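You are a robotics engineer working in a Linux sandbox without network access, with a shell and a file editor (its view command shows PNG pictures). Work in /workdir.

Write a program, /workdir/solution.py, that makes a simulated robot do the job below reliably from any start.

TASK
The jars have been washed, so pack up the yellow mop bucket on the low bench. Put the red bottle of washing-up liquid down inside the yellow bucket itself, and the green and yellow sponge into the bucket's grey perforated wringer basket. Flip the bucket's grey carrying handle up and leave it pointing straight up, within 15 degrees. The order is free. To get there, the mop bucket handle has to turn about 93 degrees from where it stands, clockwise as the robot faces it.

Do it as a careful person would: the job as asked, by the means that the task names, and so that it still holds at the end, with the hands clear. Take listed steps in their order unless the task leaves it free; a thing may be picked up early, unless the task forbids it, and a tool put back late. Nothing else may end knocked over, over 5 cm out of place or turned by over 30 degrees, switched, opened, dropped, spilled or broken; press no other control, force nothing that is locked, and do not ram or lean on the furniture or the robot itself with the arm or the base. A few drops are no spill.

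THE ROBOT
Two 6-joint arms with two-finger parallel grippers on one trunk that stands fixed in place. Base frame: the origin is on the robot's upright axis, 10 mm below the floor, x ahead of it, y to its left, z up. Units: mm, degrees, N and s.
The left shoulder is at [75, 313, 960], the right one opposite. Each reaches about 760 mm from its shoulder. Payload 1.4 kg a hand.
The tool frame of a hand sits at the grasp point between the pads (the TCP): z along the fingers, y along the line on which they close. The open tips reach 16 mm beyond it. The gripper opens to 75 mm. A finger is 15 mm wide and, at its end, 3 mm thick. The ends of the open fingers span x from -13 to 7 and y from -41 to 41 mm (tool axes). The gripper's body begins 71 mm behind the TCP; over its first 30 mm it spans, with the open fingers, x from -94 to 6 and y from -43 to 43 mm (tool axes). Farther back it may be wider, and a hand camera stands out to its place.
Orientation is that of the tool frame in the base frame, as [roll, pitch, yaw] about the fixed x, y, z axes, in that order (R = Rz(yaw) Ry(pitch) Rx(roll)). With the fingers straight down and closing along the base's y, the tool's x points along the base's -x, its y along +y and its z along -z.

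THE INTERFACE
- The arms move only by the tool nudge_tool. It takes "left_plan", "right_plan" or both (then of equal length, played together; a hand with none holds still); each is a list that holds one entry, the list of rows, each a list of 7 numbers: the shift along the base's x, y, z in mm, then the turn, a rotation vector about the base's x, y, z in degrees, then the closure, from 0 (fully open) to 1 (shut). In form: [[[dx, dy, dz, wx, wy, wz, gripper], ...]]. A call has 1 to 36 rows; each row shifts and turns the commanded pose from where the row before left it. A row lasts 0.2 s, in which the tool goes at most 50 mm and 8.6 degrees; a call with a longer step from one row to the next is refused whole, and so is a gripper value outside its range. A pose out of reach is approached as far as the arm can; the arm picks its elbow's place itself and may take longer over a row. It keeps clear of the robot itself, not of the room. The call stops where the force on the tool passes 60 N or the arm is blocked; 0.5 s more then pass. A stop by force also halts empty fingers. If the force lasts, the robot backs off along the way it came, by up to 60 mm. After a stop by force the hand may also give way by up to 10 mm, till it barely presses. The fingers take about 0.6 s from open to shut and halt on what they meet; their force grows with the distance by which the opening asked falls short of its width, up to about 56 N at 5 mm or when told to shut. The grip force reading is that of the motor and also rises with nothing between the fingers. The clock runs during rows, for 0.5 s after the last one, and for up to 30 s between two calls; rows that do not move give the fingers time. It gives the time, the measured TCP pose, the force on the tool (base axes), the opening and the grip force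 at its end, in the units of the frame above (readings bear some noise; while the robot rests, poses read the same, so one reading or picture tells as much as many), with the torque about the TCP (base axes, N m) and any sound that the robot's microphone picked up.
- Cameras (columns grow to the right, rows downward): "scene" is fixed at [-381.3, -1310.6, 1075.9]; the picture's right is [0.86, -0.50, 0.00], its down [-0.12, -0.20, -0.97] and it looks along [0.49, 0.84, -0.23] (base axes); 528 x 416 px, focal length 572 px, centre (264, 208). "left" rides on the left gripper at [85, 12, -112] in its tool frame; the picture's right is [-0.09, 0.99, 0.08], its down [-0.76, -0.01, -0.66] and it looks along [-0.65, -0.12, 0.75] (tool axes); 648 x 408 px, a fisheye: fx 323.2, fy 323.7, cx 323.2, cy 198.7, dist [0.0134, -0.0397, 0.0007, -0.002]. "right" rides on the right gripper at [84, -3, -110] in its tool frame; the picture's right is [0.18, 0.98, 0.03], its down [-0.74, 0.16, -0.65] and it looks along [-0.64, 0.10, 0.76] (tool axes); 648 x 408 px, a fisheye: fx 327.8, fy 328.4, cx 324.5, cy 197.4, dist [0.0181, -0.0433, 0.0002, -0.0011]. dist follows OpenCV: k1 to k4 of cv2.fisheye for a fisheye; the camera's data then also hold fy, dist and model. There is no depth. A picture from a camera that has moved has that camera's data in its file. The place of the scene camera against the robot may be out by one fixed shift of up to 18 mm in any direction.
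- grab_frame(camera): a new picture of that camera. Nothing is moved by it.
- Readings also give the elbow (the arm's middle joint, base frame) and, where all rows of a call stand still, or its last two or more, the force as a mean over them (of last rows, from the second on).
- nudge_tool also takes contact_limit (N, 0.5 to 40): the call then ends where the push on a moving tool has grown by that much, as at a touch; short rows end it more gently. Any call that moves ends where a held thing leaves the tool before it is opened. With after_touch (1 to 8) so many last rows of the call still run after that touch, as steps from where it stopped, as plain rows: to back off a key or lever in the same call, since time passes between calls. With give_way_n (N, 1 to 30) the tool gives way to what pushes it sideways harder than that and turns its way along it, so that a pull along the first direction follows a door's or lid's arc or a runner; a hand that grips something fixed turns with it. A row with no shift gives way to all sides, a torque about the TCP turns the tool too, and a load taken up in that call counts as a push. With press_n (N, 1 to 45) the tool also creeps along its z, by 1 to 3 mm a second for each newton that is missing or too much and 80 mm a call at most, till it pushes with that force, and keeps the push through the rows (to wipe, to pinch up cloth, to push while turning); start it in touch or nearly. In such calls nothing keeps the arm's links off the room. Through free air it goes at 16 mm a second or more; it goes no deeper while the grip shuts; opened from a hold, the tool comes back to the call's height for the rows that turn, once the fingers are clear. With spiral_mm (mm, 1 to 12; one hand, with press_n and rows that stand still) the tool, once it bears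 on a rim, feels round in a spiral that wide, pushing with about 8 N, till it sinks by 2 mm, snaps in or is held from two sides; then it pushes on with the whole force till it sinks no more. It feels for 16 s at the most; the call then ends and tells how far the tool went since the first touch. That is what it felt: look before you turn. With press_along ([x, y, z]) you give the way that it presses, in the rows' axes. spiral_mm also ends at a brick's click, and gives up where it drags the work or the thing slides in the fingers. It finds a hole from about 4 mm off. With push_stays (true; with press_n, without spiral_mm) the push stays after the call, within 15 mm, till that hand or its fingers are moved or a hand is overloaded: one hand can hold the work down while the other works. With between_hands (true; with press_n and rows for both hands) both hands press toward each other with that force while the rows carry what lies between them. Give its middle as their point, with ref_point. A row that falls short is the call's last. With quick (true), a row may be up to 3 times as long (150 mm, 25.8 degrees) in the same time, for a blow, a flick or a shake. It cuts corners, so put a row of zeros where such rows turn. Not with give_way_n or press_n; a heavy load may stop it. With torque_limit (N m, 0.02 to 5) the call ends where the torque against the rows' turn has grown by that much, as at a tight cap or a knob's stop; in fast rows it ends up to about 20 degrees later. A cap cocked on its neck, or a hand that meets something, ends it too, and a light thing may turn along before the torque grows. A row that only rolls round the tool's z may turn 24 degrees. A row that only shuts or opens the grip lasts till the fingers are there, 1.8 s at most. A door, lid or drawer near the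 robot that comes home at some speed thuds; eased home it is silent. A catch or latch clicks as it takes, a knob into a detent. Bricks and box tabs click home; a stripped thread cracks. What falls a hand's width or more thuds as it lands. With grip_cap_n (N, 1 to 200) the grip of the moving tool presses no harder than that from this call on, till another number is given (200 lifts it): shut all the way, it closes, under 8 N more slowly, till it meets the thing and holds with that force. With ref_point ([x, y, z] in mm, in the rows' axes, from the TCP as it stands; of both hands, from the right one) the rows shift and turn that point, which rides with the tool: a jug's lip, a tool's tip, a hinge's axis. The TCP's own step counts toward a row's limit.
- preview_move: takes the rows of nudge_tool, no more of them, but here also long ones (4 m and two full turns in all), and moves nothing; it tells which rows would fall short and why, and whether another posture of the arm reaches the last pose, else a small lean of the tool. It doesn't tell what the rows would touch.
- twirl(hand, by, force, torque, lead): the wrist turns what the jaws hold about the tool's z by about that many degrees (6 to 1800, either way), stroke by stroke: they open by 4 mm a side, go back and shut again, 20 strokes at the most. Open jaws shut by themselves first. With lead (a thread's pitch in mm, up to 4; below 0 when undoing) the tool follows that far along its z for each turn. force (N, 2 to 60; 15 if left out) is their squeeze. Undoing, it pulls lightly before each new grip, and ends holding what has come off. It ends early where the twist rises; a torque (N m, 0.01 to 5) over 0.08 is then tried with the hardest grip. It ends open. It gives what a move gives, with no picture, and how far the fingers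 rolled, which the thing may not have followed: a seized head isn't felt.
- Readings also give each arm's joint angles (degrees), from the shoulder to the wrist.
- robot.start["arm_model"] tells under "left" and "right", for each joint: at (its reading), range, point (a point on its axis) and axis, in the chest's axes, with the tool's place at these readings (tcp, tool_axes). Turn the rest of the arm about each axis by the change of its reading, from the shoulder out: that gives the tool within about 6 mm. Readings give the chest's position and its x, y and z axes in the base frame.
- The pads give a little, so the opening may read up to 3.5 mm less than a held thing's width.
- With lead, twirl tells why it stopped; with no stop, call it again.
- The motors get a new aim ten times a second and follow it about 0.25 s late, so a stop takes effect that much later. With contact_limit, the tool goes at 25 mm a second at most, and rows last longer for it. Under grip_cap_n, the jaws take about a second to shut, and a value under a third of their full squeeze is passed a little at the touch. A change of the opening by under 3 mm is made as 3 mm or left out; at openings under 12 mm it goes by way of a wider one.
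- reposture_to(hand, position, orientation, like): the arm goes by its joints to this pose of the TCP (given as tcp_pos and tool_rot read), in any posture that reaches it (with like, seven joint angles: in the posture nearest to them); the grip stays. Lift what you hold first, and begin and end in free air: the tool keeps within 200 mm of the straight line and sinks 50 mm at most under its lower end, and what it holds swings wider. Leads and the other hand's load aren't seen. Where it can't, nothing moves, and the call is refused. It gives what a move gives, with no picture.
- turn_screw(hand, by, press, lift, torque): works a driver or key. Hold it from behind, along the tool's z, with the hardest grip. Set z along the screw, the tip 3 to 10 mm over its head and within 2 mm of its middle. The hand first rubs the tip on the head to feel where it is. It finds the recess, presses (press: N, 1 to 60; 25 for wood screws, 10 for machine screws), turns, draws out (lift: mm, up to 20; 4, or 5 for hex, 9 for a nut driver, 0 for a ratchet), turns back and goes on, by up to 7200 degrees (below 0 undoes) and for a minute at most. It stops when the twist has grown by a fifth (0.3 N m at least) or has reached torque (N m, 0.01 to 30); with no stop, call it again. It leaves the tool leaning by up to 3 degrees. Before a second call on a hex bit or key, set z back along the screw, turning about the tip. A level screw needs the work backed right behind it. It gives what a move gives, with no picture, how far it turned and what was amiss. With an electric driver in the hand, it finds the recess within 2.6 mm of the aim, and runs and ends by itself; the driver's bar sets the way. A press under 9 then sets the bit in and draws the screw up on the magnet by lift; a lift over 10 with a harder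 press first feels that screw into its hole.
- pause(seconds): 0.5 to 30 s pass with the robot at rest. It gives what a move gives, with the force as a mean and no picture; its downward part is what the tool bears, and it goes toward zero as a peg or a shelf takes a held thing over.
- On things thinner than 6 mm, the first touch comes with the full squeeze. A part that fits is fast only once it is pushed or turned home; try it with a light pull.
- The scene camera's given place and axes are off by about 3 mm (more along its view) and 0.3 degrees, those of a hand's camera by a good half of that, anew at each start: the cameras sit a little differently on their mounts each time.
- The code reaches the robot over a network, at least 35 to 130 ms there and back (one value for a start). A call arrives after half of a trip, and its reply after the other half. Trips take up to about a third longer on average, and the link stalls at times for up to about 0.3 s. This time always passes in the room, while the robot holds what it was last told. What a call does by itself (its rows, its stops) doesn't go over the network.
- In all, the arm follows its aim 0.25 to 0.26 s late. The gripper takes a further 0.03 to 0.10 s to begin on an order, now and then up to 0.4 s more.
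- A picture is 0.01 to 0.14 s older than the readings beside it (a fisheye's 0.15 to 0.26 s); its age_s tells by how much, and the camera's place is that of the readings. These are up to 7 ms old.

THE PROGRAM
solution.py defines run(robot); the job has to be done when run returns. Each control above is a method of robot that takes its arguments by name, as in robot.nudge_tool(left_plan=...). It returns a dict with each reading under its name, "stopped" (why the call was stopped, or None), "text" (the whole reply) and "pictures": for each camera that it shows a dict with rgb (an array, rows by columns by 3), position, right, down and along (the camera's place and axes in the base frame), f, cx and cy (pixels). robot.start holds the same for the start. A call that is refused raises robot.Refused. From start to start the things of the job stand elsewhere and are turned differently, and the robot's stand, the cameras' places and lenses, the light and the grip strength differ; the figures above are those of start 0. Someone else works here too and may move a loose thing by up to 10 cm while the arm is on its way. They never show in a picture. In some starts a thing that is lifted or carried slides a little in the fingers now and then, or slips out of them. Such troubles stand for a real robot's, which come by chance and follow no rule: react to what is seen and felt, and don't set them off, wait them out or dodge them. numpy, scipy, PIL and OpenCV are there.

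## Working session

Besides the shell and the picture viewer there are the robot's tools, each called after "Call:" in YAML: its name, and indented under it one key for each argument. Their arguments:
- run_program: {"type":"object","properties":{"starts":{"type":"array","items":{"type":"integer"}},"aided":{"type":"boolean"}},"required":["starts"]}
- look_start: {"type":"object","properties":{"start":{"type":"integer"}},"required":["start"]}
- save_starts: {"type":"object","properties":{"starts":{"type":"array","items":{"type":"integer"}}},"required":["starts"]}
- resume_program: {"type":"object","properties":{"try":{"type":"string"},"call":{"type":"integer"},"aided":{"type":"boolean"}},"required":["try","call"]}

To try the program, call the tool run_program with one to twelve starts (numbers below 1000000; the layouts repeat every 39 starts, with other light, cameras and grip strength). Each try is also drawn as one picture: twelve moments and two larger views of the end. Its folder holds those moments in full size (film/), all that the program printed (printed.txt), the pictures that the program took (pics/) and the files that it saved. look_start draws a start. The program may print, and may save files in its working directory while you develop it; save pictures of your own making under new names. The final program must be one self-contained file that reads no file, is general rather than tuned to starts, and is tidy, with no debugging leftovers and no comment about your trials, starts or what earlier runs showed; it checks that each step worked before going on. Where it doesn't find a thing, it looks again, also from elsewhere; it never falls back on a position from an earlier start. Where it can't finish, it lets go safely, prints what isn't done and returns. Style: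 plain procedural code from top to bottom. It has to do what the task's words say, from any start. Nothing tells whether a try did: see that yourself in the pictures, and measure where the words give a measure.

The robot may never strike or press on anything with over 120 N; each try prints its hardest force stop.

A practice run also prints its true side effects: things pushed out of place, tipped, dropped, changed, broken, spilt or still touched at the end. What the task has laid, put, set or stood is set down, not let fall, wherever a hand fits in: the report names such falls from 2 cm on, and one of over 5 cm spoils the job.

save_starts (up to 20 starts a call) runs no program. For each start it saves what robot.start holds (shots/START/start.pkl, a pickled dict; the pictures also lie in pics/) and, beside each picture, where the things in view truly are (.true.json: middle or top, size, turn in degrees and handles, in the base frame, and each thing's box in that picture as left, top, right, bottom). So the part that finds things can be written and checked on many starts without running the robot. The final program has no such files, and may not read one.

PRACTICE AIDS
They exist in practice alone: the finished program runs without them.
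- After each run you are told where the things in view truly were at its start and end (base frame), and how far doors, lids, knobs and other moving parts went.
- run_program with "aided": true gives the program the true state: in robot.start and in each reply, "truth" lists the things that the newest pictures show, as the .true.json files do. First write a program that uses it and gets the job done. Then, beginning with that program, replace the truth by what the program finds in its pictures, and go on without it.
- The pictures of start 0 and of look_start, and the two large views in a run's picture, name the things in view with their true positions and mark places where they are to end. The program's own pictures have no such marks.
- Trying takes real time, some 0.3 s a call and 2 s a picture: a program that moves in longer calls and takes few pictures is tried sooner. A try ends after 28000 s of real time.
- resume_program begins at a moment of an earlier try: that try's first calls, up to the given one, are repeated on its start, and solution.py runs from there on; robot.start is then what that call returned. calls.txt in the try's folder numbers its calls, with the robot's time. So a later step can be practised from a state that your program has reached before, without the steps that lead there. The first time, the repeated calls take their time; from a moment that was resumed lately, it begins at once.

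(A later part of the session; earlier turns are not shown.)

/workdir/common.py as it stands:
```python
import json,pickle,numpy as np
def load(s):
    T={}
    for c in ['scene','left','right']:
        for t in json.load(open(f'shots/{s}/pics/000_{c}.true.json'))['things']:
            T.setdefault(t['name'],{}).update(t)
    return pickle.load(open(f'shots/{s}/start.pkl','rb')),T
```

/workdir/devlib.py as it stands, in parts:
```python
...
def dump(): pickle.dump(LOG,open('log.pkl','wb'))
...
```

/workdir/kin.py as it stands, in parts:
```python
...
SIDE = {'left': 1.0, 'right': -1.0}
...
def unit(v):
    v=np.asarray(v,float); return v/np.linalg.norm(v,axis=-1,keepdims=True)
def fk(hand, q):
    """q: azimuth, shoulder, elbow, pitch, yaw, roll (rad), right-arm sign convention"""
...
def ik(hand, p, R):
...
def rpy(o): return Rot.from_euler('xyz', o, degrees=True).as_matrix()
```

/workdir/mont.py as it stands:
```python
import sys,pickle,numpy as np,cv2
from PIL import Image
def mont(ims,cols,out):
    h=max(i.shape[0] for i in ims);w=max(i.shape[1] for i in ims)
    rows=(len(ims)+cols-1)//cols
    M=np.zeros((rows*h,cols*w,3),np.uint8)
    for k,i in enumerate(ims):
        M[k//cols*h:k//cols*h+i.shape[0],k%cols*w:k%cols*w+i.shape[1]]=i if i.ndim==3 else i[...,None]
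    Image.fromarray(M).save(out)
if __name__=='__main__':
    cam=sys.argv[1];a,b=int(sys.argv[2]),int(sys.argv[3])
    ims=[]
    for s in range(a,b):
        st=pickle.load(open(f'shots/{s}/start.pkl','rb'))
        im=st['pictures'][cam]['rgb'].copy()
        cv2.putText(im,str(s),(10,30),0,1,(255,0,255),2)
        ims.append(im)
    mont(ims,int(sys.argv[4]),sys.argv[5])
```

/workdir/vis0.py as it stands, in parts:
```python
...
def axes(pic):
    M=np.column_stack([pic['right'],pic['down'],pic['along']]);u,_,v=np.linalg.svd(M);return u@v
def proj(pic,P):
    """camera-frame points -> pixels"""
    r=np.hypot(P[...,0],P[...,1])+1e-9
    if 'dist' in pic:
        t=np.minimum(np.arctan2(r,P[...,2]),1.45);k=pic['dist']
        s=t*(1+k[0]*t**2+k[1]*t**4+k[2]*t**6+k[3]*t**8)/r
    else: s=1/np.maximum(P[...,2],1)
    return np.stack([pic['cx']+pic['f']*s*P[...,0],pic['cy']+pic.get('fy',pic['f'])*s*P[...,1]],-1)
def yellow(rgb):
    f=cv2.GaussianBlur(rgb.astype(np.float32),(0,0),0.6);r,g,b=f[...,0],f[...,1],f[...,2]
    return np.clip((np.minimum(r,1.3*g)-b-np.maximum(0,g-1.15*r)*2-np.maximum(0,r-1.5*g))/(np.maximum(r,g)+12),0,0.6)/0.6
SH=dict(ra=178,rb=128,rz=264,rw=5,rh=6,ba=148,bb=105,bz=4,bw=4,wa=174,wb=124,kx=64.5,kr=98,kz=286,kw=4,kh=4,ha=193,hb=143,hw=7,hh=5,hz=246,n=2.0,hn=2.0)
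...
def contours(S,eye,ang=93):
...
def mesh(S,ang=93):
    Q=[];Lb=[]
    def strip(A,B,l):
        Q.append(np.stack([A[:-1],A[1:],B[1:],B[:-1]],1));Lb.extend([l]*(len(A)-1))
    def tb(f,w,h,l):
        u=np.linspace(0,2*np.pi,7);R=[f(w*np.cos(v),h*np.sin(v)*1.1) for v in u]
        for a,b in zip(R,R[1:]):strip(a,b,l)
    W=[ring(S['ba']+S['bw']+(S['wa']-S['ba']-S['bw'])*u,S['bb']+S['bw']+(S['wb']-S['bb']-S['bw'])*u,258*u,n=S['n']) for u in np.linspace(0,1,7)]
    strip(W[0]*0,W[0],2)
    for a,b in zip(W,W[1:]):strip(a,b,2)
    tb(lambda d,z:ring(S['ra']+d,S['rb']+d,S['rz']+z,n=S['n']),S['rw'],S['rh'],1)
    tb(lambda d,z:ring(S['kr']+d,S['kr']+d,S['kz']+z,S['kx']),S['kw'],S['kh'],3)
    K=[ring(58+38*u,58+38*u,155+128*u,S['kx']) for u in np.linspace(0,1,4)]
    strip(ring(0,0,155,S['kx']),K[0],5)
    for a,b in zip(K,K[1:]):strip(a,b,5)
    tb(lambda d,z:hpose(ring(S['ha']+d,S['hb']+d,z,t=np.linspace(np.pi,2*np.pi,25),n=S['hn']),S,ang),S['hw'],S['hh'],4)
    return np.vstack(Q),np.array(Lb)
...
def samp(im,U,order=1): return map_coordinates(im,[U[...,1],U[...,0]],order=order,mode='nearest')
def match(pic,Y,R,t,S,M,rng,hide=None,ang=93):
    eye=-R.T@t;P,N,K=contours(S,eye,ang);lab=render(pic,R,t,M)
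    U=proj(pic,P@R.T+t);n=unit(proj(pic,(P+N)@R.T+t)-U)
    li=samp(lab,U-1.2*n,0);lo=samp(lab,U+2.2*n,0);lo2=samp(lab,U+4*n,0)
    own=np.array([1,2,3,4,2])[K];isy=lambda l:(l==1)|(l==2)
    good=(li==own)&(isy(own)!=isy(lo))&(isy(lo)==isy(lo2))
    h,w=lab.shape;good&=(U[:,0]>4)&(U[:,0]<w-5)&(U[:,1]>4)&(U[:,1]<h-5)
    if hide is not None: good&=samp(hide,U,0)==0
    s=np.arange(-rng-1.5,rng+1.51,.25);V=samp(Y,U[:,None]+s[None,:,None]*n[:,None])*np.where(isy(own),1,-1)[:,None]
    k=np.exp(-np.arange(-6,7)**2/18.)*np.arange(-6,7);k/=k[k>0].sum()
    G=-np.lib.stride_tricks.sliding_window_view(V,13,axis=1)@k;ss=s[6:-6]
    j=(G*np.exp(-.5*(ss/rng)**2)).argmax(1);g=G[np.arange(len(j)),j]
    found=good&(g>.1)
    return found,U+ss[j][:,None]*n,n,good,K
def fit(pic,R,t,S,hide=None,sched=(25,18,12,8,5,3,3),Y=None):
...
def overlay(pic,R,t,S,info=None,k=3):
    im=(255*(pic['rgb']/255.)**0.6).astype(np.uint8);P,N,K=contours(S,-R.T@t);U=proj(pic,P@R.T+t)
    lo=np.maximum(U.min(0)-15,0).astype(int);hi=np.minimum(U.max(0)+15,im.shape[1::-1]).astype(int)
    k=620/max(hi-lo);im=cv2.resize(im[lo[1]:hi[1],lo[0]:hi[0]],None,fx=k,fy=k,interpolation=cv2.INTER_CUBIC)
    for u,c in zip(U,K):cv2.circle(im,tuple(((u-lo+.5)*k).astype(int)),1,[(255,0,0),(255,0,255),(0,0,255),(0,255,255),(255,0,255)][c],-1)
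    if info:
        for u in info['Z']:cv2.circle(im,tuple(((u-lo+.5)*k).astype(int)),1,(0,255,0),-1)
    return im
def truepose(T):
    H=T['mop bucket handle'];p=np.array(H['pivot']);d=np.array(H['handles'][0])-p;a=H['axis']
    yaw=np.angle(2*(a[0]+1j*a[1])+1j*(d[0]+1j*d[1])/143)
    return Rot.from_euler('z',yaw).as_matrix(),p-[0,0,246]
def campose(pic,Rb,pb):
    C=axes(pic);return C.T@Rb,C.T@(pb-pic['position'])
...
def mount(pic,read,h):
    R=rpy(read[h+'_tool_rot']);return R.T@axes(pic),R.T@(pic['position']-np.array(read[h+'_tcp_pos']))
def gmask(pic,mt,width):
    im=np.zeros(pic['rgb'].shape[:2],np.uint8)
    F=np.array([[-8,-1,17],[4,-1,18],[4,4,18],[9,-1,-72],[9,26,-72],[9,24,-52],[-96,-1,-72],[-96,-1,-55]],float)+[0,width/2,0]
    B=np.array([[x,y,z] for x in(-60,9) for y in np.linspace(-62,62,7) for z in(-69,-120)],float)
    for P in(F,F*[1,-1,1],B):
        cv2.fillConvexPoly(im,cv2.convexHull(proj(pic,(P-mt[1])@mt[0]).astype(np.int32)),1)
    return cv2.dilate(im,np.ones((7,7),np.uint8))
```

```bash
cd /workdir; cat > f4.py <<'E'
from vis0 import *
from common import *
from mont import mont
np.set_printoptions(precision=1,suppress=True,linewidth=200)
S,D=pickle.load(open('D.pkl','rb'))
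keys=[k for k in S if k not in('kx','bz','bw','hz','kw')];S0=dict(S)
psig=np.array([.2 if k in('n','hn') else 2 if k in('rw','rh','kh','hw','hh') else 10 for k in keys])
for it in range(14):
    A=np.diag(psig**-2.);b=np.array([S[k]-S0[k] for k in keys])/psig**2;tot=0;inl=0
    for d in D:
        pic=d['pic'];x=d['info']['x'];R0=d['R0'];e0=-R0.T@d['t0']
        def pose(x):
            R=Rot.from_rotvec(x[:3],degrees=True).as_matrix()@R0;return R,-R@(e0+x[3:])
        sig=np.array([4]*3+[8]*3) if 'dist' in pic else np.array([.3]*3+[9]*3)
        R,t=pose(x);f,Z,n,good,K=match(pic,d['Y'],R,t,S,mesh(S),6 if it<6 else 3,d['hide'])
        def res(x,P):
            R,t=pose(x);return ((proj(pic,P@R.T+t)-Z[f])*n[f]).sum(1)
        P=contours(S,-R.T@t)[0][f];r=res(x,P)
        Jx=np.column_stack([(res(x+1e-3*e,P)-r)/1e-3 for e in np.eye(6)])
        Js=np.column_stack([(res(x,contours({**S,k:S[k]+1e-4},-R.T@t)[0][f])-r)/1e-4 for k in keys])
        sc=1.5 if it<6 else .7
        w=1/(1+(r/sc)**2)/1.5**2
        Hxx=Jx.T@(Jx*w[:,None])+np.diag(sig**-2.);Hxs=Jx.T@(Js*w[:,None]);gx=Jx.T@(w*r)+x/sig**2
        A+=Js.T@(Js*w[:,None])-Hxs.T@np.linalg.solve(Hxx,Hxs);b+=Js.T@(w*r)-Hxs.T@np.linalg.solve(Hxx,gx)
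        d['sch']=(Hxx,Hxs,gx);tot+=good.sum();inl+=(abs(r)<1).sum();d['R'],d['t']=R,t
        d['info'].update(n=good.sum(),inl=(abs(r)<1.2).sum(),Z=Z[f])
    ds=-np.linalg.solve(A,b)
    for k,v in zip(keys,ds):S[k]+=v
    for d in D:
        Hxx,Hxs,gx=d['sch'];d['info']['x']=d['info']['x']-np.linalg.solve(Hxx,gx+Hxs@ds)
    if it%3==1:print(tot,inl,{k:round(float(S[k]),2) for k in keys})
print(dict(zip(keys,np.sqrt(np.diag(np.linalg.inv(A))).round(2).tolist())))
pickle.dump((S,D),open('D2.pkl','wb'))
for d in D:
    Rb,pb=d['B'];C=Rb@d['R'].T;c=pb-C@d['t'];E=C@axes(d['pic']).T
    if 'h' in d:
        h=d['h'];p=np.array(d['read'][h+'_tcp_pos']);Rt=rpy(d['read'][h+'_tool_rot']);w=Rot.from_matrix(E).as_rotvec(degrees=True)
        print(d['name'],'q',np.degrees(ik(h,p,Rt)).round(),'w',w,'wtool',Rt.T@w,'dtcp',c+E@(p-d['pic']['position'])-p,d['info']['n'],d['info']['inl'])
X=np.array([np.r_[d['info']['x'][:3],d['B'][0]@d['info']['x'][3:]] for d in D if 'h' not in d]);print(X.mean(0),X.std(0))
mont([overlay(d['pic'],d['R'],d['t'],S,d['info']) for d in D if d['name'] in('1scene','18scene','33_1right','33_3left','18_22right','33_9left')],3,'v/a.png')
E
time python3 f4.py
```

```text
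15973 8072 {'ra': 180.64, 'rb': 132.05, 'rz': 260.7, 'rw': 6.29, 'rh': 6.96, 'ba': 152.53, 'bb': 111.38, 'wa': 175.71, 'wb': 127.52, 'kr': 108.18, 'kz': 286.77, 'kh': 3.84, 'ha': 197.1, 'hb': 145.18, 'hw': 7.94, 'hh': 5.6, 'n': 2.0, 'hn': 1.99}
16266 8715 {'ra': 180.61, 'rb': 131.97, 'rz': 259.59, 'rw': 7.15, 'rh': 8.45, 'ba': 153.04, 'bb': 113.42, 'wa': 174.92, 'wb': 129.36, 'kr': 108.54, 'kz': 288.06, 'kh': 4.09, 'ha': 195.76, 'hb': 143.25, 'hw': 8.17, 'hh': 5.58, 'n': 1.99, 'hn': 1.99}
16388 9179 {'ra': 180.44, 'rb': 131.72, 'rz': 260.16, 'rw': 7.61, 'rh': 8.93, 'ba': 153.51, 'bb': 114.02, 'wa': 175.23, 'wb': 129.76, 'kr': 108.46, 'kz': 289.91, 'kh': 3.73, 'ha': 194.54, 'hb': 142.46, 'hw': 8.24, 'hh': 5.53, 'n': 1.99, 'hn': 1.99}
16395 9149 {'ra': 180.2, 'rb': 131.48, 'rz': 260.61, 'rw': 7.84, 'rh': 8.95, 'ba': 153.49, 'bb': 113.92, 'wa': 175.38, 'wb': 129.7, 'kr': 108.42, 'kz': 290.89, 'kh': 3.33, 'ha': 193.85, 'hb': 141.87, 'hw': 8.35, 'hh': 5.44, 'n': 1.99, 'hn': 1.99}
16364 9082 {'ra': 180.04, 'rb': 131.33, 'rz': 260.78, 'rw': 8.01, 'rh': 8.97, 'ba': 153.45, 'bb': 113.84, 'wa': 175.42, 'wb': 129.7, 'kr': 108.43, 'kz': 291.31, 'kh': 3.14, 'ha': 193.41, 'hb': 141.52, 'hw': 8.46, 'hh': 5.35, 'n': 1.99, 'hn': 1.99}
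{'ra': 0.28, 'rb': 0.21, 'rz': 0.32, 'rw': 0.16, 'rh': 0.26, 'ba': 0.38, 'bb': 0.35, 'wa': 0.63, 'wb': 0.81, 'kr': 0.14, 'kz': 0.35, 'kh': 0.41, 'ha': 0.38, 'hb': 0.27, 'hw': 0.1, 'hh': 0.24, 'n': 0.0, 'hn': 0.01}
18_2left q [-19.  -8. 133.  29.  98.  37.] w [-1.4 -1.8  0.1] wtool [-0.9 -2.1 -0.1] dtcp [-2.7 -2.   6.4] 113 58
18_3left q [-82.  31. 100.  61.  43. 108.] w [-2.1  0.7  1.7] wtool [-0.7 -1.2 -2.4] dtcp [-6.8 -1.  -2.4] 258 189
18_4left q [-22.  17. 124.  19.  93. -93.] w [-0.8 -1.5  0.3] wtool [ 1.7  0.2 -0.3] dtcp [-4.8  0.6  4.5] 133 85
18_6left q [-57.  16.  99.  58.  62. 108.] w [-1.4  0.9  0. ] wtool [-1.  -1.3 -0.5] dtcp [-2.3 -2.8  1. ] 176 78
18_7left q [  4.  48.  68.  73. 123. 105.] w [-1.8 -3.1  1.4] wtool [-3.5 -1.4  0.7] dtcp [-3.7  3.6  3.5] 96 43
18_8left q [-19.  21. 119.  18. 101.   6.] w [-0.9 -1.4  0.7] wtool [-0.1 -1.7 -0.5] dtcp [-1.  -1.3  5.5] 115 49
18_10left q [-21.  44.  75.  57. 102.  56.] w [-0.6 -1.9  0.5] wtool [-1.8 -1.  -0. ] dtcp [-1.1 -3.1  3.5] 121 46
18_11left q [-11.  24.  96.  52. 108.  82.] w [-1.  -2.   0.4] wtool [-2.1 -0.9  0.2] dtcp [-3.4 -3.3  7. ] 108 40
18_12left q [  2.   8. 115.  45. 116. 105.] w [-1.2 -2.2  0.4] wtool [-2.5 -0.6  0.3] dtcp [-3.7 -0.5  9.1] 106 50
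18_14left q [ 43.  30. 129.  47. 147. -27.] w [ 0.5 -2.2  0.8] wtool [ 1.8 -0.5  1.5] dtcp [-1.3  6.5  2.8] 176 134
18_15left q [-15. -37. 155.  25. 100. 108.] w [-1.5 -1.3 -0.5] wtool [-2.  -0.6 -0. ] dtcp [-3.8 -1.4  9.3] 172 103
18_16left q [-69.  24.  95.  65.  53.  47.] w [-1.6  0.4  1. ] wtool [ 0.3 -1.1 -1.6] dtcp [-6.5 -5.7 -0.5] 181 90
18_18right q [ 23.  24. 107.  27.  65.  -7.] w [-1.8 -2.7  1.4] wtool [ 2.1 -0.4 -2.9] dtcp [-5.  -1.3  0.3] 205 91
18_19right q [ 16.  59.  58.  62.  54. 101.] w [-1.4 -0.3  0.1] wtool [-0.1 -1.4  0. ] dtcp [-0.2  6.   0.2] 169 70
18_20right q [ 27.  16. 113.  27.  71. -90.] w [-2.5 -2.9  0.8] wtool [ 0.7  2.9 -2.6] dtcp [-6.3  5.   2.7] 220 119
18_22right q [ 7. 50. 79. 50. 44. 54.] w [-0.8 -2.6  1.8] wtool [ 0.3 -1.2 -3. ] dtcp [-7.   3.5  1.8] 213 114
18_23right q [ 24.  60.  51.  62.  60. -25.] w [-2.1 -1.4  0.1] wtool [ 2.3  0.9 -0.6] dtcp [0.8 0.7 1.9] 171 92
18_24right q [  8.  15. 112.  39.  51.  48.] w [-1.1 -2.6  1.8] wtool [ 0.2 -1.1 -3.1] dtcp [-7.8  2.2  0.2] 262 157
18_26right q [19. 51. 54. 71. 60. 48.] w [-1.3 -1.2  0.4] wtool [ 0.8 -1.4 -0.8] dtcp [-2.8  1.9  1.4] 243 101
18_27right q [ 53.  56.  38.  79. 103. -93.] w [-1.3 -1.   2.3] wtool [ 0.   1.3 -2.5] dtcp [ 0.2 -1.8  0.3] 176 72
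18_28right q [34. 48. 71. 50. 80. 97.] w [-1.1 -1.4  2.5] wtool [-0.2 -1.1 -2.8] dtcp [-5.3  1.3 -2.3] 156 63
18_30right q [  3.  30. 125.   8.  41.  17.] w [-1.3 -3.1  1.7] wtool [ 0.7 -0.6 -3.7] dtcp [-6.4 -0.2 -1. ] 227 115
18_31right q [27. 16. 95. 52. 71. 41.] w [-1.3 -2.1  3. ] wtool [ 0.8 -0.8 -3.7] dtcp [-4.4 -2.7  0.4] 282 178
18_32right q [ 60.  44.  82.  39. 113. -23.] w [-2.6 -1.4  2.3] wtool [ 1.5  0.9 -3.3] dtcp [ 1.2 -2.2 -0.2] 149 85
21_2left q [ -2.   0. 126.  31. 105.  53.] w [-0.4 -1.8  0.8] wtool [-1.6 -1.2 -0.4] dtcp [ 0.7 -1.6  6.6] 120 63
21_3left q [ -8.  22. 117.  22.  99. -80.] w [ 0.1 -2.4  2.5] wtool [ 2.4 -1.7 -1.8] dtcp [-4.1 -2.  -0.6] 129 63
21_4left q [ -7.  26. 111.  23. 105.  18.] w [-1.1 -2.3  0.7] wtool [-0.2 -2.6 -0.3] dtcp [-0.3 -0.3  1.7] 94 52
21_6left q [-11.  51.  63.  64. 103.  67.] w [-0.4 -1.6  0.1] wtool [-1.4 -0.8  0.3] dtcp [ 1.8 -0.5  0.4] 160 66
21_7left q [  0.  35.  81.  60. 109.  94.] w [-0.7 -2.9  1.2] wtool [-3.2 -0.4 -0.2] dtcp [-5.  -3.8  1.5] 164 68
21_8left q [ 46.  43. 104.  62. 145. -22.] w [ 0.3 -1.5  0.9] wtool [ 1.5 -0.5  0.8] dtcp [ 0.4  6.7 -3.8] 149 92
21_10left q [-57.  14. 110.  51.  53.  61.] w [-2.7 -1.4  1.7] wtool [-1.1 -0.8 -3.2] dtcp [-6.5 -1.8 -7.2] 166 82
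21_11left q [  6.  41.  68.  71. 114.  42.] w [-0.8 -1.9  0.5] wtool [-0.5 -2.1  0.3] dtcp [ 4.4  0.2 -2.3] 128 60
21_12left q [ 13.  25.  99.  53. 121. -39.] w [-0.1 -1.9  1.4] wtool [ 1.8 -1.5 -0.2] dtcp [-2.2  0.   0.3] 150 64
21_14left q [  4.  25. 106.  37. 115.  17.] w [-1.1 -1.9  0.7] wtool [ 0.4 -2.3 -0.1] dtcp [2.4 3.9 0.9] 98 57
21_15left q [ -39.  -11.  125.   42.   75. -106.] w [-1.7 -0.8  1.4] wtool [ 1.1  0.5 -2. ] dtcp [-1.7 -1.6  1.2] 215 135
21_16left q [ 26.  -8. 140.  32. 131. -53.] w [-0.5 -1.6  1.1] wtool [ 2.  -0.4 -0.2] dtcp [-2.9  3.2  5.3] 157 92
21_18right q [ 54.  27. 112.   5. 104.   1.] w [ 1.3 -2.3  0.4] wtool [ 0.6 -2.6 -0.4] dtcp [-1.8  4.1  2.7] 125 65
21_19right q [ 33.  30.  93.  30.  74. -85.] w [-0.8 -3.5  0.5] wtool [ 2.1  1.9 -2.2] dtcp [-8.5 10.   0.7] 185 123
21_20right q [15. 63. 55. 54. 45. 64.] w [-1.4 -2.7 -0.2] wtool [-0.5 -2.5 -1.7] dtcp [-3.9  5.3 -3.5] 181 107
21_22right q [17. 25. 99. 34. 54. 60.] w [-1.5 -3.3 -0.8] wtool [-0.6 -3.2 -1.7] dtcp [-2.6  5.7  0.8] 216 143
21_23right q [ 17.  28.  87.  48.  58. -17.] w [-0.5 -3.5  0.2] wtool [ 2.  -1.9 -2.2] dtcp [-1.2  2.8 -2.7] 225 136
21_24right q [ 13.  31. 122.  -5.  46.  30.] w [-0.9 -2.8 -0.1] wtool [ 0.5 -1.8 -2.3] dtcp [-0.7  2.2  4.1] 156 101
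21_26right q [ 13.  36. 115.   1.  45.  30.] w [-1.  -3.  -0.1] wtool [ 0.6 -2.  -2.3] dtcp [-0.3  2.1  3.1] 159 102
21_27right q [32. 33. 72. 56. 73. 45.] w [-0.7 -3.3 -0.1] wtool [ 0.  -3.1 -1.3] dtcp [-0.5  6.9 -0.5] 187 104
21_28right q [ 59.  70.  33.  61. 113. -24.] w [ 1.9 -2.5  1.2] wtool [ 2.1 -2.6 -0.2] dtcp [-4.2  4.2 -5.8] 99 58
21_30right q [  18.   18.  122.    7.   58. -107.] w [-1.2 -3.   0.4] wtool [ 0.9  1.8 -2.6] dtcp [-4.6  6.7  0.8] 188 125
21_31right q [ 29.  16. 135. -12.  71. -87.] w [-0.6 -2.4 -0.1] wtool [ 1.5  1.3 -1.6] dtcp [-2.5  7.4  0.8] 164 106
21_32right q [ 44.  28.  83.  44.  91. -91.] w [-0.1 -3.3  0.3] wtool [ 2.3  2.1 -1.2] dtcp [-10.3   7.    1.4] 188 112
33_0left q [-11.  24. 142. -22.  97. -18.] w [ 0.9 -2.4 -0.3] wtool [-0.2 -2.3  1.3] dtcp [-5.   2.3  6.8] 178 121
33_1right q [  6.   9. 149.  -6.  69.  17.] w [-0.1  7.   0.6] wtool [1.2 6.5 2.3] dtcp [-4.2 -5.3 -9.1] 250 194
33_3left q [-21.  44.  95.  41.  90. -21.] w [-0.4 -2.2 -1.1] wtool [ 0.5 -2.2  1.1] dtcp [-0.9  2.9  1.6] 120 106
33_6left q [-30.  49. 110.  20.  90. -30.] w [-0.3 -2.5 -0.9] wtool [ 0.3 -2.5  1. ] dtcp [-1.8 -1.7 -1. ] 39 38
33_9left q [-39.  49. 113.  18.  90.  50.] w [-1.  -1.7 -1.1] wtool [-1.7 -1.   1.1] dtcp [ 3.6 -4.2 -1.3] 94 64
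33_12left q [-31.  49.  88.  43.  90.  59.] w [-1.1 -1.6 -1.3] wtool [-1.5 -1.1  1.3] dtcp [ 2.9 -3.6 -0.3] 70 47
33_15left q [-29.  58.  74.  47.  90.  61.] w [-0.4 -1.3 -1.1] wtool [-1.3 -0.4  1.1] dtcp [ 3.4 -4.7  0.5] 89 46
[ 0.1  0.   0.  -1.5 -0.8 -8.6] [0.1 0.1 0.1 4.1 5.3 4.8]
real	0m29.381s
user	0m28.969s
sys	0m0.437s
```

View /workdir/v/a.png

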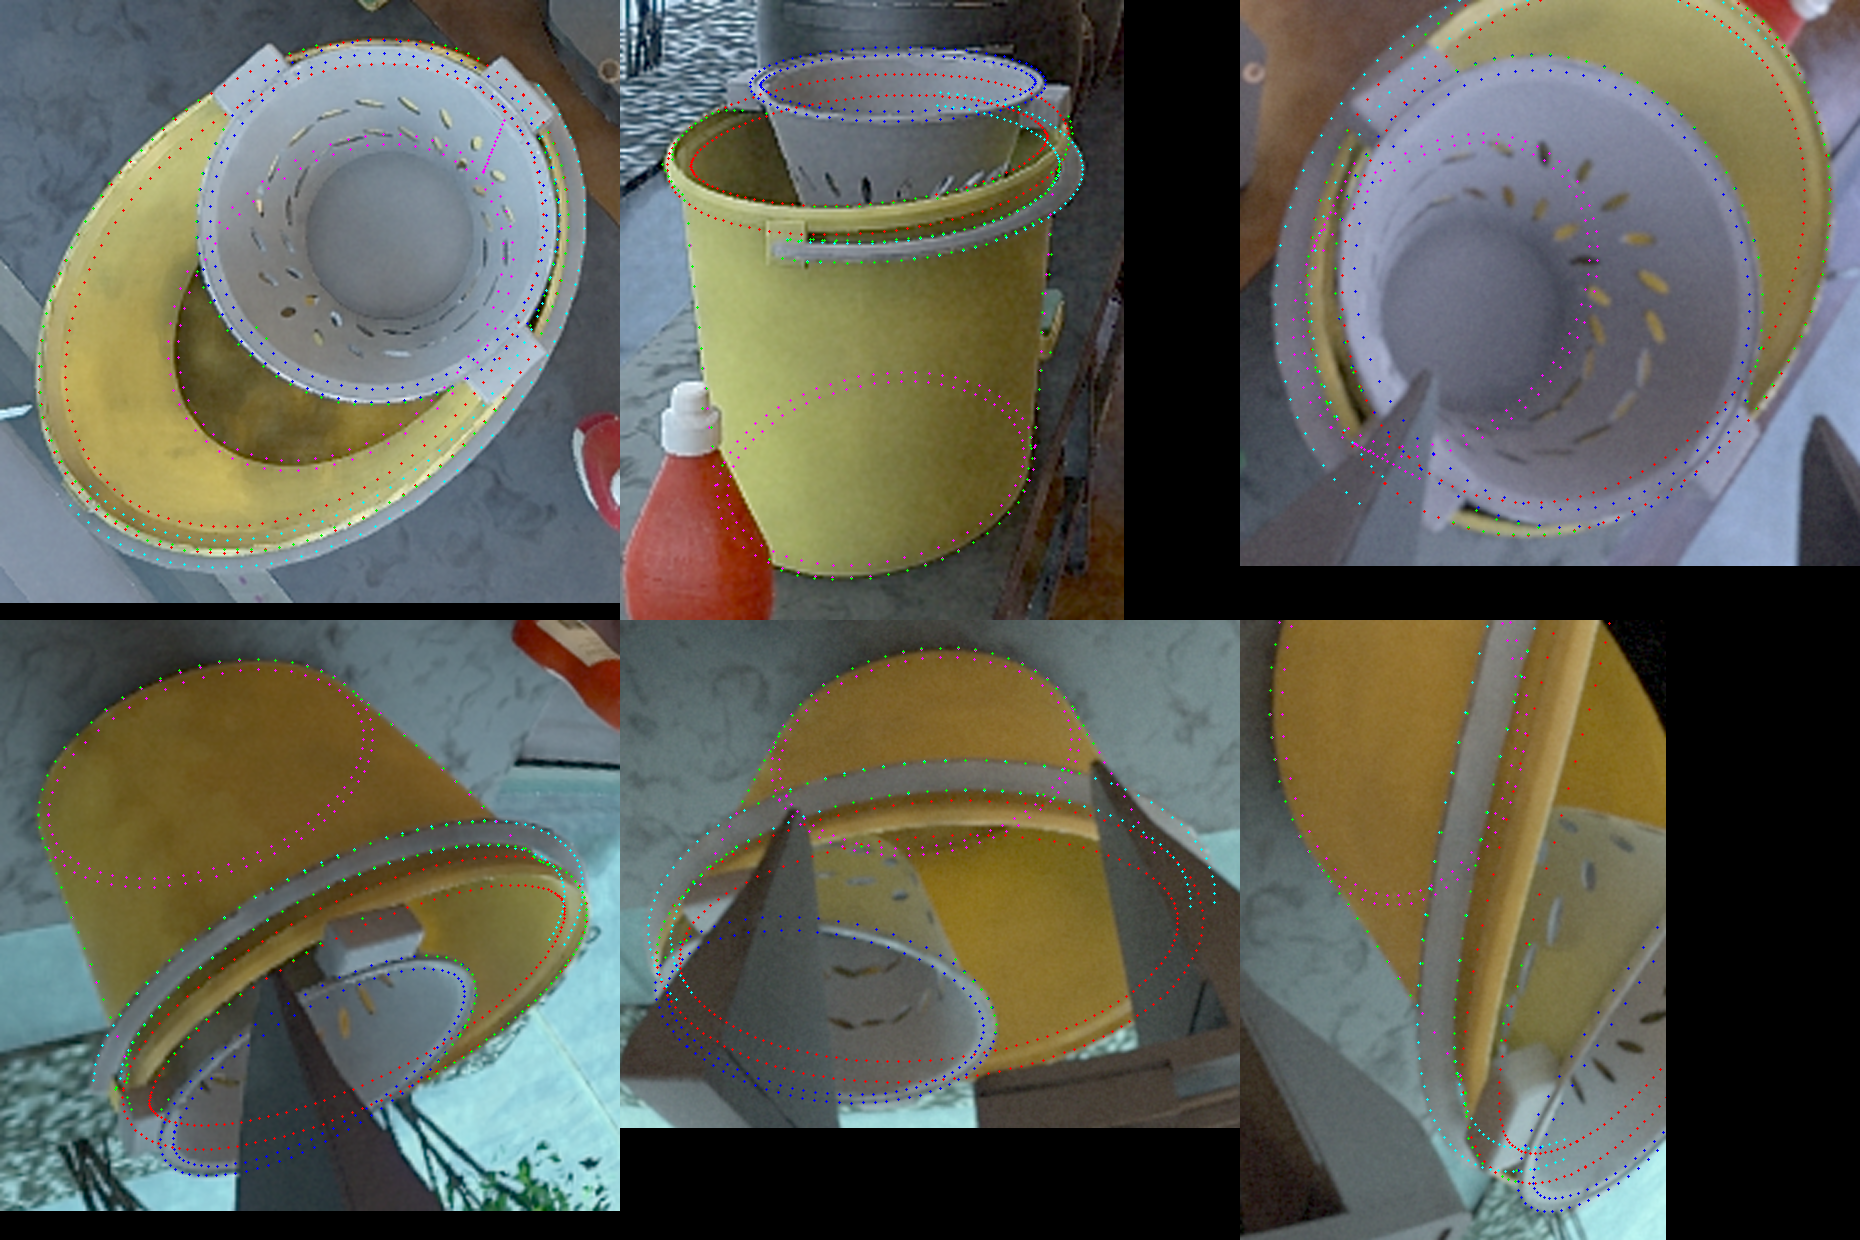

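```bash
cd /workdir; python3 - <<'E'
import re
s=open('vis0.py').read()
s=s.replace("""    return np.clip((np.minimum(r,1.3*g)-b-np.maximum(0,g-1.15*r)*2-np.maximum(0,r-1.5*g))/(np.maximum(r,g)+12),0,0.6)/0.6""",
"""    Y=np.clip((np.minimum(r,1.3*g)-b-np.maximum(0,g-1.15*r)*2-np.maximum(0,r-1.5*g))/(np.maximum(r,g)+12),0,0.6)/0.6
    import os;m=os.environ.get('M','a')
    f=rgb.astype(np.float32)/255
    if m=='b':f=f**2.2
    if m=='c':f=f**1.5
    f=cv2.GaussianBlur(f,(0,0),0.6)
    return Y,(f[...,0]+f[...,1])/2-f[...,2]""")
s=s.replace("""V=samp(Y,U[:,None]+s[None,:,None]*n[:,None])*np.where(isy(own),1,-1)[:,None]""","""V=np.array([samp(y,U[:,None]+s[None,:,None]*n[:,None])*np.where(isy(own),1,-1)[:,None] for y in Y])""")
s=s.replace("""sliding_window_view(V,13,axis=1)@k;ss=s[6:-6]
    j=(G*np.exp(-.5*(ss/rng)**2)).argmax(1);g=G[np.arange(len(j)),j]""","""sliding_window_view(V,13,axis=2)@k;ss=s[6:-6]
    j=(G[0]*np.exp(-.5*(ss/rng)**2)).argmax(1);g=G[0][np.arange(len(j)),j]
    j=np.where(abs(ss[None]-ss[j][:,None])<=2.5,G[1],-9).argmax(1)""")
s=s.replace("""    tb(lambda d,z:hpose""","""    for a,r in((0,125),(103,133),(-103,133)):
        Rz=Rot.from_euler('z',a,degrees=True).as_matrix();B=[np.array([[108,-26,z],[r,-26,z],[r,26,z],[108,26,z],[108,-26,z]])@Rz.T+[S['kx'],0,0] for z in(262,290)]
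        strip(B[0],B[1],5);strip(B[1][:2],B[1][3:1:-1],5)
    tb(lambda d,z:hpose""")
open('vis0.py','w').write(s)
s=open('f4.py').read()
s=s.replace("S,D=pickle.load(open('D.pkl','rb'))","S,D=pickle.load(open('D2.pkl','rb'))\nfor d in D:d['Y']=yellow(d['pic']['rgb'])\nS['n']=S['hn']=2").replace("'hz','kw')","'hz','kw','n','hn')").replace("open('D2.pkl','wb')","open('D3.pkl','wb')").replace("if it%3==1","if it==13").replace("        print(d['name'],'q'","        DT.append(c+E@(p-d['pic']['position'])-p)\n        if 0:print(d['name'],'q'").replace("for d in D:\n    Rb,pb","DT=[]\nfor d in D:\n    Rb,pb")
s+="print(np.mean(DT,0),np.std(DT,0))\n"
s+="""
G=np.zeros((5,3))
for d in D:
    R,t=d['R'],d['t'];f,Z,n,good,K=match(d['pic'],d['Y'],R,t,S,mesh(S),3,d['hide']);r=((proj(d['pic'],contours(S,-R.T@t)[0]@R.T+t)-Z)*n).sum(1)
    for k in range(5):G[k]+=[(good&(K==k)).sum(),(f&(K==k)).sum(),(f&(K==k)&(abs(r)<.5)).sum()]
print(G.T)
"""
open('f4.py','w').write(s)
E
for m in b c a; do M=$m python3 f4.py | sed 2d; done
```

```text
14069 9074 {'ra': 183.96, 'rb': 135.29, 'rz': 261.04, 'rw': 4.08, 'rh': 8.03, 'ba': 153.89, 'bb': 112.65, 'wa': 178.19, 'wb': 131.4, 'kr': 107.3, 'kz': 290.31, 'kh': 0.64, 'ha': 194.54, 'hb': 143.34, 'hw': 8.7, 'hh': 2.79}
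[ 0.1  0.   0.  -2.2  0.8 -7.1] [0.1 0.1 0.1 3.5 4.6 3.1]
[-2.6  0.9  1.7] [3.4 3.5 3.5]
[[6661. 1059. 4070. 1665.  649.]
 [5371.  897. 1832. 1569.  588.]
 [3895.  759. 1365.  917.  548.]]
14034 9154 {'ra': 183.49, 'rb': 134.79, 'rz': 260.65, 'rw': 4.81, 'rh': 8.14, 'ba': 153.78, 'bb': 112.86, 'wa': 177.79, 'wb': 131.33, 'kr': 107.54, 'kz': 290.43, 'kh': 0.73, 'ha': 194.58, 'hb': 143.21, 'hw': 8.69, 'hh': 4.12}
[ 0.1 -0.   0.  -2.2  0.7 -7.2] [0.1 0.1 0.1 3.4 4.6 3.1]
[-2.1  1.   1.3] [3.  3.  3.3]
[[6604. 1057. 4129. 1618.  637.]
 [5322.  903. 1827. 1529.  582.]
 [4106.  772. 1388. 1063.  540.]]
14082 9183 {'ra': 183.41, 'rb': 134.52, 'rz': 255.54, 'rw': 5.25, 'rh': 12.99, 'ba': 153.89, 'bb': 113.19, 'wa': 177.36, 'wb': 131.14, 'kr': 108.2, 'kz': 289.18, 'kh': 2.33, 'ha': 195.77, 'hb': 143.15, 'hw': 8.99, 'hh': 4.76}
[ 0.1 -0.   0.  -2.4  0.5 -9.1] [0.1 0.1 0.1 3.5 4.6 4. ]
[-2.3  0.9  0.1] [3.3 3.2 3.3]
[[6812. 1040. 4340. 1274.  599.]
 [5674.  883. 1820. 1265.  556.]
 [4101.  749. 1314.  975.  498.]]
```

```bash
cd /workdir; M=c python3 f4.py >/dev/null; cat > f5.py <<'E'
from vis0 import *
from common import *
np.set_printoptions(precision=2,suppress=True,linewidth=200)
S,D=pickle.load(open('D3.pkl','rb'))
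G={}
for d in D:
    if 'h' not in d:continue
    Rb,pb=d['B'];C=Rb@d['R'].T;c=pb-C@d['t'];E=C@axes(d['pic']).T
    h=d['h'];p=np.array(d['read'][h+'_tcp_pos']);Rt=rpy(d['read'][h+'_tool_rot']);w=Rot.from_matrix(E).as_rotvec(degrees=True)
    q=ik(h,p,Rt);J=np.zeros((6,6))
    for i in range(6):
        p1,R1,_=fk(h,q+np.eye(6)[i]*np.radians(.01));J[:,i]=np.r_[Rot.from_matrix(R1@Rt.T).as_rotvec(degrees=True),p1-p]/.01
    G.setdefault((d['s'],h),[]).append((J,w,c+E@(p-d['pic']['position'])-p,Rt,q))
for k,L in G.items():
    if len(L)<5:continue
    A=np.vstack([l[0][:3,[0,3,4,5]] for l in L]);y=np.concatenate([l[1] for l in L]);x=np.linalg.lstsq(A,y,rcond=None)[0]
    print(k,'rot only',x,(A@x-y).std())
    A=np.vstack([np.c_[l[0][:3,[0,3,4,5]],np.eye(3)[:,:2],l[3][:,:2]] for l in L]);x=np.linalg.lstsq(A,y,rcond=None)[0]
    print('  +base tilt,tool tilt',x,(A@x-y).std())
    Wt=np.array([3,3,3,.5,.5,.5])
    A=np.vstack([l[0]*Wt[:,None] for l in L]);y=np.concatenate([np.r_[l[1],l[2]]*Wt for l in L]);x=np.linalg.lstsq(A,y,rcond=None)[0]
    print('  joints',x,np.sqrt((((A@x-y).reshape(-1,6)/Wt)**2).mean(0)),'raw',np.sqrt(((y.reshape(-1,6)/Wt)**2).mean(0)))
    A=np.vstack([np.c_[l[0],np.eye(6)[:,3:],np.r_[np.zeros((3,3)),l[3]]]*Wt[:,None] for l in L]);x=np.linalg.solve(A.T@A+np.eye(12)*.01,A.T@y)
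    print('  joints+shifts',x,np.sqrt((((A@x-y).reshape(-1,6)/Wt)**2).mean(0)))
E
python3 f5.py
```

```text
(18, 'left') rot only [ 0.79 -1.46  1.23 -0.12] 0.4052767668272455
  +base tilt,tool tilt [ 0.72 -1.34  1.21 -0.21  0.09 -0.05 -0.14 -0.23] 0.3850823309022578
  joints [ 0.42 -1.34  1.04 -1.13  1.22 -0.41] [0.47 0.32 0.46 4.1  3.22 3.4 ] raw [1.58 1.17 0.89 4.11 2.83 5.29]
  joints+shifts [ 0.71  0.19  0.59 -2.23  1.24 -0.19 -6.63  0.94  4.62 -1.66  0.4  -2.62] [0.46 0.28 0.45 1.7  1.16 1.35]
(18, 'right') rot only [-0.21  0.36  1.15 -3.69] 0.35746692363520693
  +base tilt,tool tilt [ 0.09  0.91  0.14 -3.06 -0.56 -1.2   0.27  0.  ] 0.32399767052228906
  joints [ 0.51 -0.54  0.56  0.09  1.17 -2.98] [0.3  0.52 0.34 2.27 1.83 2.76] raw [1.54 1.95 2.68 4.17 2.31 1.37]
  joints+shifts [-0.15  0.48 -0.11 -0.02  1.11 -3.64 -3.57  4.16  3.04  2.82  1.46 -1.28] [0.17 0.5  0.32 1.98 1.12 1.86]
(21, 'left') rot only [ 1.06 -1.41  0.74 -0.62] 0.3785989697271447
  +base tilt,tool tilt [ 1.35 -1.8   0.32 -0.2  -0.37  0.56  0.2  -0.04] 0.3502521666744661
  joints [ 0.55 -1.1   1.56 -1.95  0.72 -1.04] [0.31 0.38 0.5  2.7  2.82 2.23] raw [1.12 1.12 1.55 2.36 2.56 2.47]
  joints+shifts [ 0.94 -0.42 -0.18 -0.82  0.77 -0.72 -6.37 -3.41 -2.22 -1.05  2.18  0.35] [0.31 0.31 0.49 1.61 1.2  1.61]
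(21, 'right') rot only [ 0.3  -1.83  1.57 -0.62] 0.4218785771957352
  +base tilt,tool tilt [ 0.05 -2.75  2.52 -1.45  0.29  1.71 -0.22 -0.34] 0.28910418348606315
  joints [ 1.08 -1.37  2.19 -2.82  1.74  0.08] [0.36 0.47 0.55 2.45 2.43 3.77] raw [1.03 2.46 0.59 3.85 4.53 3.44]
  joints+shifts [  0.17   0.62   0.16  -2.55   1.47  -0.73 -12.68  -2.94  11.04  -2.86   2.66   8.32] [0.45 0.33 0.47 0.58 1.26 1.72]
(33, 'left') rot only [ 1.17 -1.51 -0.36  2.05] 0.18891940634594168
  +base tilt,tool tilt [ 1.1  -0.47  0.06  1.97  0.06 -0.84 -0.13 -0.4 ] 0.13541547721544928
  joints [-0.37 -0.85  1.43 -2.16 -0.48  0.58] [0.37 0.26 0.19 1.8  2.15 1.97] raw [0.67 1.61 0.81 2.52 3.62 2.7 ]
  joints+shifts [ 0.74 -0.9   1.46 -2.09 -0.4   1.64 -5.16 -6.45 -1.01 -2.54  0.95 -0.61] [0.22 0.21 0.17 1.3  1.53 1.82]
```

```bash
cd /workdir; cat > f6.py <<'E'
import os;os.environ['M']='c'
from vis0 import *
from common import *
np.set_printoptions(precision=1,suppress=True,linewidth=200)
S,_=pickle.load(open('D3.pkl','rb'))
for s in range(40):
    st,T=load(s);Rb,pb=truepose(T);o=f'{s:2d}'
    for h in SIDE:
        pic=st['pictures'][h]
        R,t,info=fit(pic,*campose(pic,Rb,pb),S,gmask(pic,mount(pic,st,h),75),sched=(40,30,25,18,12,8,5,3))
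        C=Rb@R.T;c=pb-C@t;E=C@axes(pic).T;p=np.array(st[h+'_tcp_pos'])
        o+=f" | {h[0]} {Rot.from_matrix(E).as_rotvec(degrees=True)} {(c+E@(p-pic['position'])-p).round()} {info['inl']}/{info['n']}"
    print(o)
E
python3 f6.py
```

```text
 0 | l [ 3.  -3.9 -0.3] [-8. 16.  6.] 142/155 | r [-3.3 -0.1  1.4] [  3. -11.   5.] 125/150
 1 | l [ 2.5  1.9 -1.7] [2. 4. 3.] 128/187 | r [ 0.1 -0.   1.5] [ 3. -4.  4.] 105/148
 2 | l [-0.2  0.1 -0.4] [ 1. -7.  6.] 71/92 | r [ 0.4  0.9 -2.4] [ 1. -0. -1.] 134/184
 3 | l [ 0.4 -1.4 -2.5] [-0.  1.  5.] 145/211 | r [-1.2  2.6  4.7] [ 1. -9.  2.] 128/181
 4 | l [ 0.4 -0.7  0.8] [-1.  4.  4.] 120/201 | r [ 1.3 -1.6  0.3] [-3.  3.  2.] 123/176
 5 | l [1.6 2.6 1.4] [4. 7. 1.] 162/208 | r [-0.8 -0.   0.3] [ 1. -5.  4.] 84/113
 6 | l [-0.2  0.1 -0.6] [-1. -8.  0.] 85/97 | r [-0.5 -1.2  1.4] [-1.  0.  4.] 129/175
 7 | l [ 0.7  1.2 -0.6] [-1.  3.  1.] 97/143 | r [ 0.1 -1.1  2.4] [-2. -3.  1.] 117/162
 8 | l [3.4 1.  0. ] [-0. 10.  1.] 91/137 | r [ 2.2 -1.8 -0.6] [-2.  3.  2.] 126/176
 9 | l [ 2.3  3.6 -1.7] [-2.  5.  1.] 78/126 | r [ 0.7 -1.8  1.4] [-3.  2.  1.] 126/184
10 | l [ 2.4 -3.2 -0.6] [1. 4. 3.] 133/202 | r [-0.6 -1.8 -0.4] [-2.  3.  6.] 108/144
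11 | l [-0.7 -0.1  1.6] [ 3. -0. -2.] 141/176 | r [-1.8 -1.7  3.7] [ 1. -3.  2.] 185/239
12 | l [0.5 1.1 1. ] [-0.  4.  5.] 124/183 | r [-0.6 -3.   5.4] [-3.  6.  7.] 136/188
13 | l [-0.6 -2.7 -0.1] [-1. -1.  1.] 88/144 | r [ 1.3 -1.8  3.5] [-5.  6.  5.] 111/169
14 | l [-2.7  2.1  2.1] [ 1. -9. -1.] 204/247 | r [ 2.4 -3.2  5.8] [-4. 10.  3.] 130/186
15 | l [-1.5  0.  -0.3] [1. 4. 1.] 90/146 | r [ 0.9  2.  -4.4] [-4. -5.  5.] 121/174
16 | l [-0.1  2.5  3. ] [-3.  4.  4.] 157/236 | r [ 0.7 -2.1  2.6] [-4.  4.  0.] 136/196
17 | l [-1.7 -1.3 -4.3] [ 1. -9. -7.] 85/105 | r [ 0.4  0.8 -1. ] [ 0. -3.  3.] 107/151
18 | l [ 0.2 -2.9  0.5] [2. 7. 5.] 149/195 | r [-1.1 -0.7  3.4] [-5. -1.  2.] 145/218
19 | l [ 1.8 -2.8  1.7] [-5. 10.  5.] 111/142 | r [ 0.1 -1.8  0.6] [-1.  2.  3.] 134/197
20 | l [-1.1 -0.3  1.9] [-1. -0.  3.] 83/95 | r [ 0.3 -0.5 -2.2] [-1. -3.  5.] 149/200
21 | l [-0.7 -2.3  2. ] [-3.  1.  0.] 92/141 | r [-0.2 -3.   0.3] [-0.  7. -2.] 144/190
22 | l [-0.4  1.   4.6] [ 0.  0. -0.] 85/119 | r [-3.4  1.5  0.2] [ -1. -11.   2.] 131/161
23 | l [ 1.7  1.1 -5.2] [-4.  0.  1.] 98/118 | r [ 1.2 -0.5 -0.6] [-3.  1.  2.] 128/187
24 | l [ 1.3  2.1 -1.6] [-3.  5.  2.] 81/121 | r [ 1.6 -0.3 -1.5] [-4. -1.  4.] 120/178
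25 | l [ 0.8  1.  -0.5] [1. 6. 3.] 140/208 | r [-0.8 -2.3 -2.1] [0. 3. 2.] 133/181
26 | l [-2.8  1.7 -0.4] [-8. -1.  5.] 72/137 | r [-0.6  0.7  2.1] [-0. -3.  1.] 123/177
27 | l [-1.5  0.3  0.3] [-5.  1.  4.] 129/197 | r [ 2.9  0.4 -2.2] [-5.  1.  5.] 137/213
28 | l [-0.3 -0.3  0.1] [-3.  3.  2.] 155/204 | r [0.7 0.4 2.3] [-4. -2.  4.] 141/210
29 | l [ 1.4  1.  -0.7] [-2.  4.  2.] 136/203 | r [-1.4 -0.1 -0.3] [-2. -3.  3.] 124/173
30 | l [1.5 2.4 2.1] [-3.  7.  2.] 136/203 | r [ 1.9 -1.8 -0.5] [-5.  2.  4.] 142/211
31 | l [-0.6 -0.6  1.5] [-3.  3.  3.] 90/146 | r [-0.3 -0.1  0.1] [-3. -0.  3.] 129/171
32 | l [0.2 0.3 1.3] [-1.  0.  0.] 81/97 | r [-1.8  3.1 -0.3] [ 0. -8.  0.] 133/187
33 | l [-0.1 -2.2 -0.3] [-4. -3.  1.] 171/221 | r [-4.9  4.5 -0.4] [  1. -15.   7.] 120/172
34 | l [0.2 3.1 1. ] [-3.  3.  2.] 117/178 | r [-0.9 -0.7  1.5] [-3. -1.  5.] 98/145
35 | l [-0.5 -1.6  6.7] [-2.  2.  4.] 101/151 | r [ 0.2  2.7 -1.5] [-2. -6.  3.] 112/135
36 | l [ 3.4  2.  -2.3] [0. 7. 2.] 142/205 | r [-0.4 -1.   1. ] [-3.  1.  5.] 142/201
37 | l [-0.3 -2.7  2.5] [-2. -3.  1.] 152/208 | r [-3.4  1.  -2.9] [  2. -13.   4.] 143/206
38 | l [ 0.6  3.  -1.3] [ 0.  4. -2.] 100/148 | r [-1.3  1.  -1.2] [-0. -6.  1.] 112/151
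39 | l [ 3.1 -3.5 -0.7] [-8. 20.  7.] 186/217 | r [-3.3  0.   0.9] [-0. -8.  3.] 120/147
```

```bash
cd /workdir; cat > f7.py <<'E'
import os;os.environ['M']='c'
from vis0 import *
from common import *
from mont import mont
S,D=pickle.load(open('D3.pkl','rb'))
def ortho(d,z):
    g=np.arange(-210,210,.7);X,Y=np.meshgrid(g,-g);P=np.stack([X,Y,X*0+z],-1)
    U=proj(d['pic'],P@d['R'].T+d['t']).astype(np.float32)
    im=cv2.remap((255*(d['pic']['rgb']/255.)**0.6).astype(np.uint8),U[...,0],U[...,1],cv2.INTER_CUBIC)
    for v in range(-200,201,20):
        for u in range(-200,201,20):cv2.circle(im,(int((v+210)/.7),int((u+210)/.7)),2 if v%100==0 and u%100==0 else 1,(255,0,0),-1)
    return im
N={d['name']:d for d in D}
ims=[ortho(N['1scene'],290),ortho(N['1scene'],157),ortho(N['6scene'],267)]
def side(s,turn):
    d=N[f'{s}scene'];st,T=load(s);b=T['washing-up liquid'];Rb,pb=d['B'];c=np.array(b['centre'])-[0,0,112.5]
    v=c-d['pic']['position'];e=unit([v[1],-v[0],0]);print(s,b['yaw'],np.degrees(np.arctan2(e[1],e[0])))
    X,Z=np.meshgrid(np.arange(-60,60,.4),np.arange(240,0,-.4));P=(c+X[...,None]*e+Z[...,None]*[0,0,1]-pb)@Rb
    U=proj(d['pic'],P@d['R'].T+d['t']).astype(np.float32)
    im=cv2.remap((255*(d['pic']['rgb']/255.)**0.6).astype(np.uint8),U[...,0],U[...,1],cv2.INTER_CUBIC)
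    for v in range(0,120,10):
        for u in range(0,240,10):cv2.circle(im,(int(v/.4),int(u/.4)),2 if (240-u)%50==0 else 1,(0,255,255),-1)
    return im
ims+=[np.hstack([side(2,0),side(18,0)]),np.hstack([side(22,0),side(23,0)]),np.hstack([side(33,0),side(20,0)])]
mont(ims,3,'v/a.png')
E
python3 f7.py
```

```text
2 -93.0 -140.95473385005377
18 2.0 -152.57203299330126
22 -86.0 -149.97974235869552
23 -169.0 -152.08363731900639
33 98.0 -156.1346477520847
20 -93.0 -151.93137364776803
```

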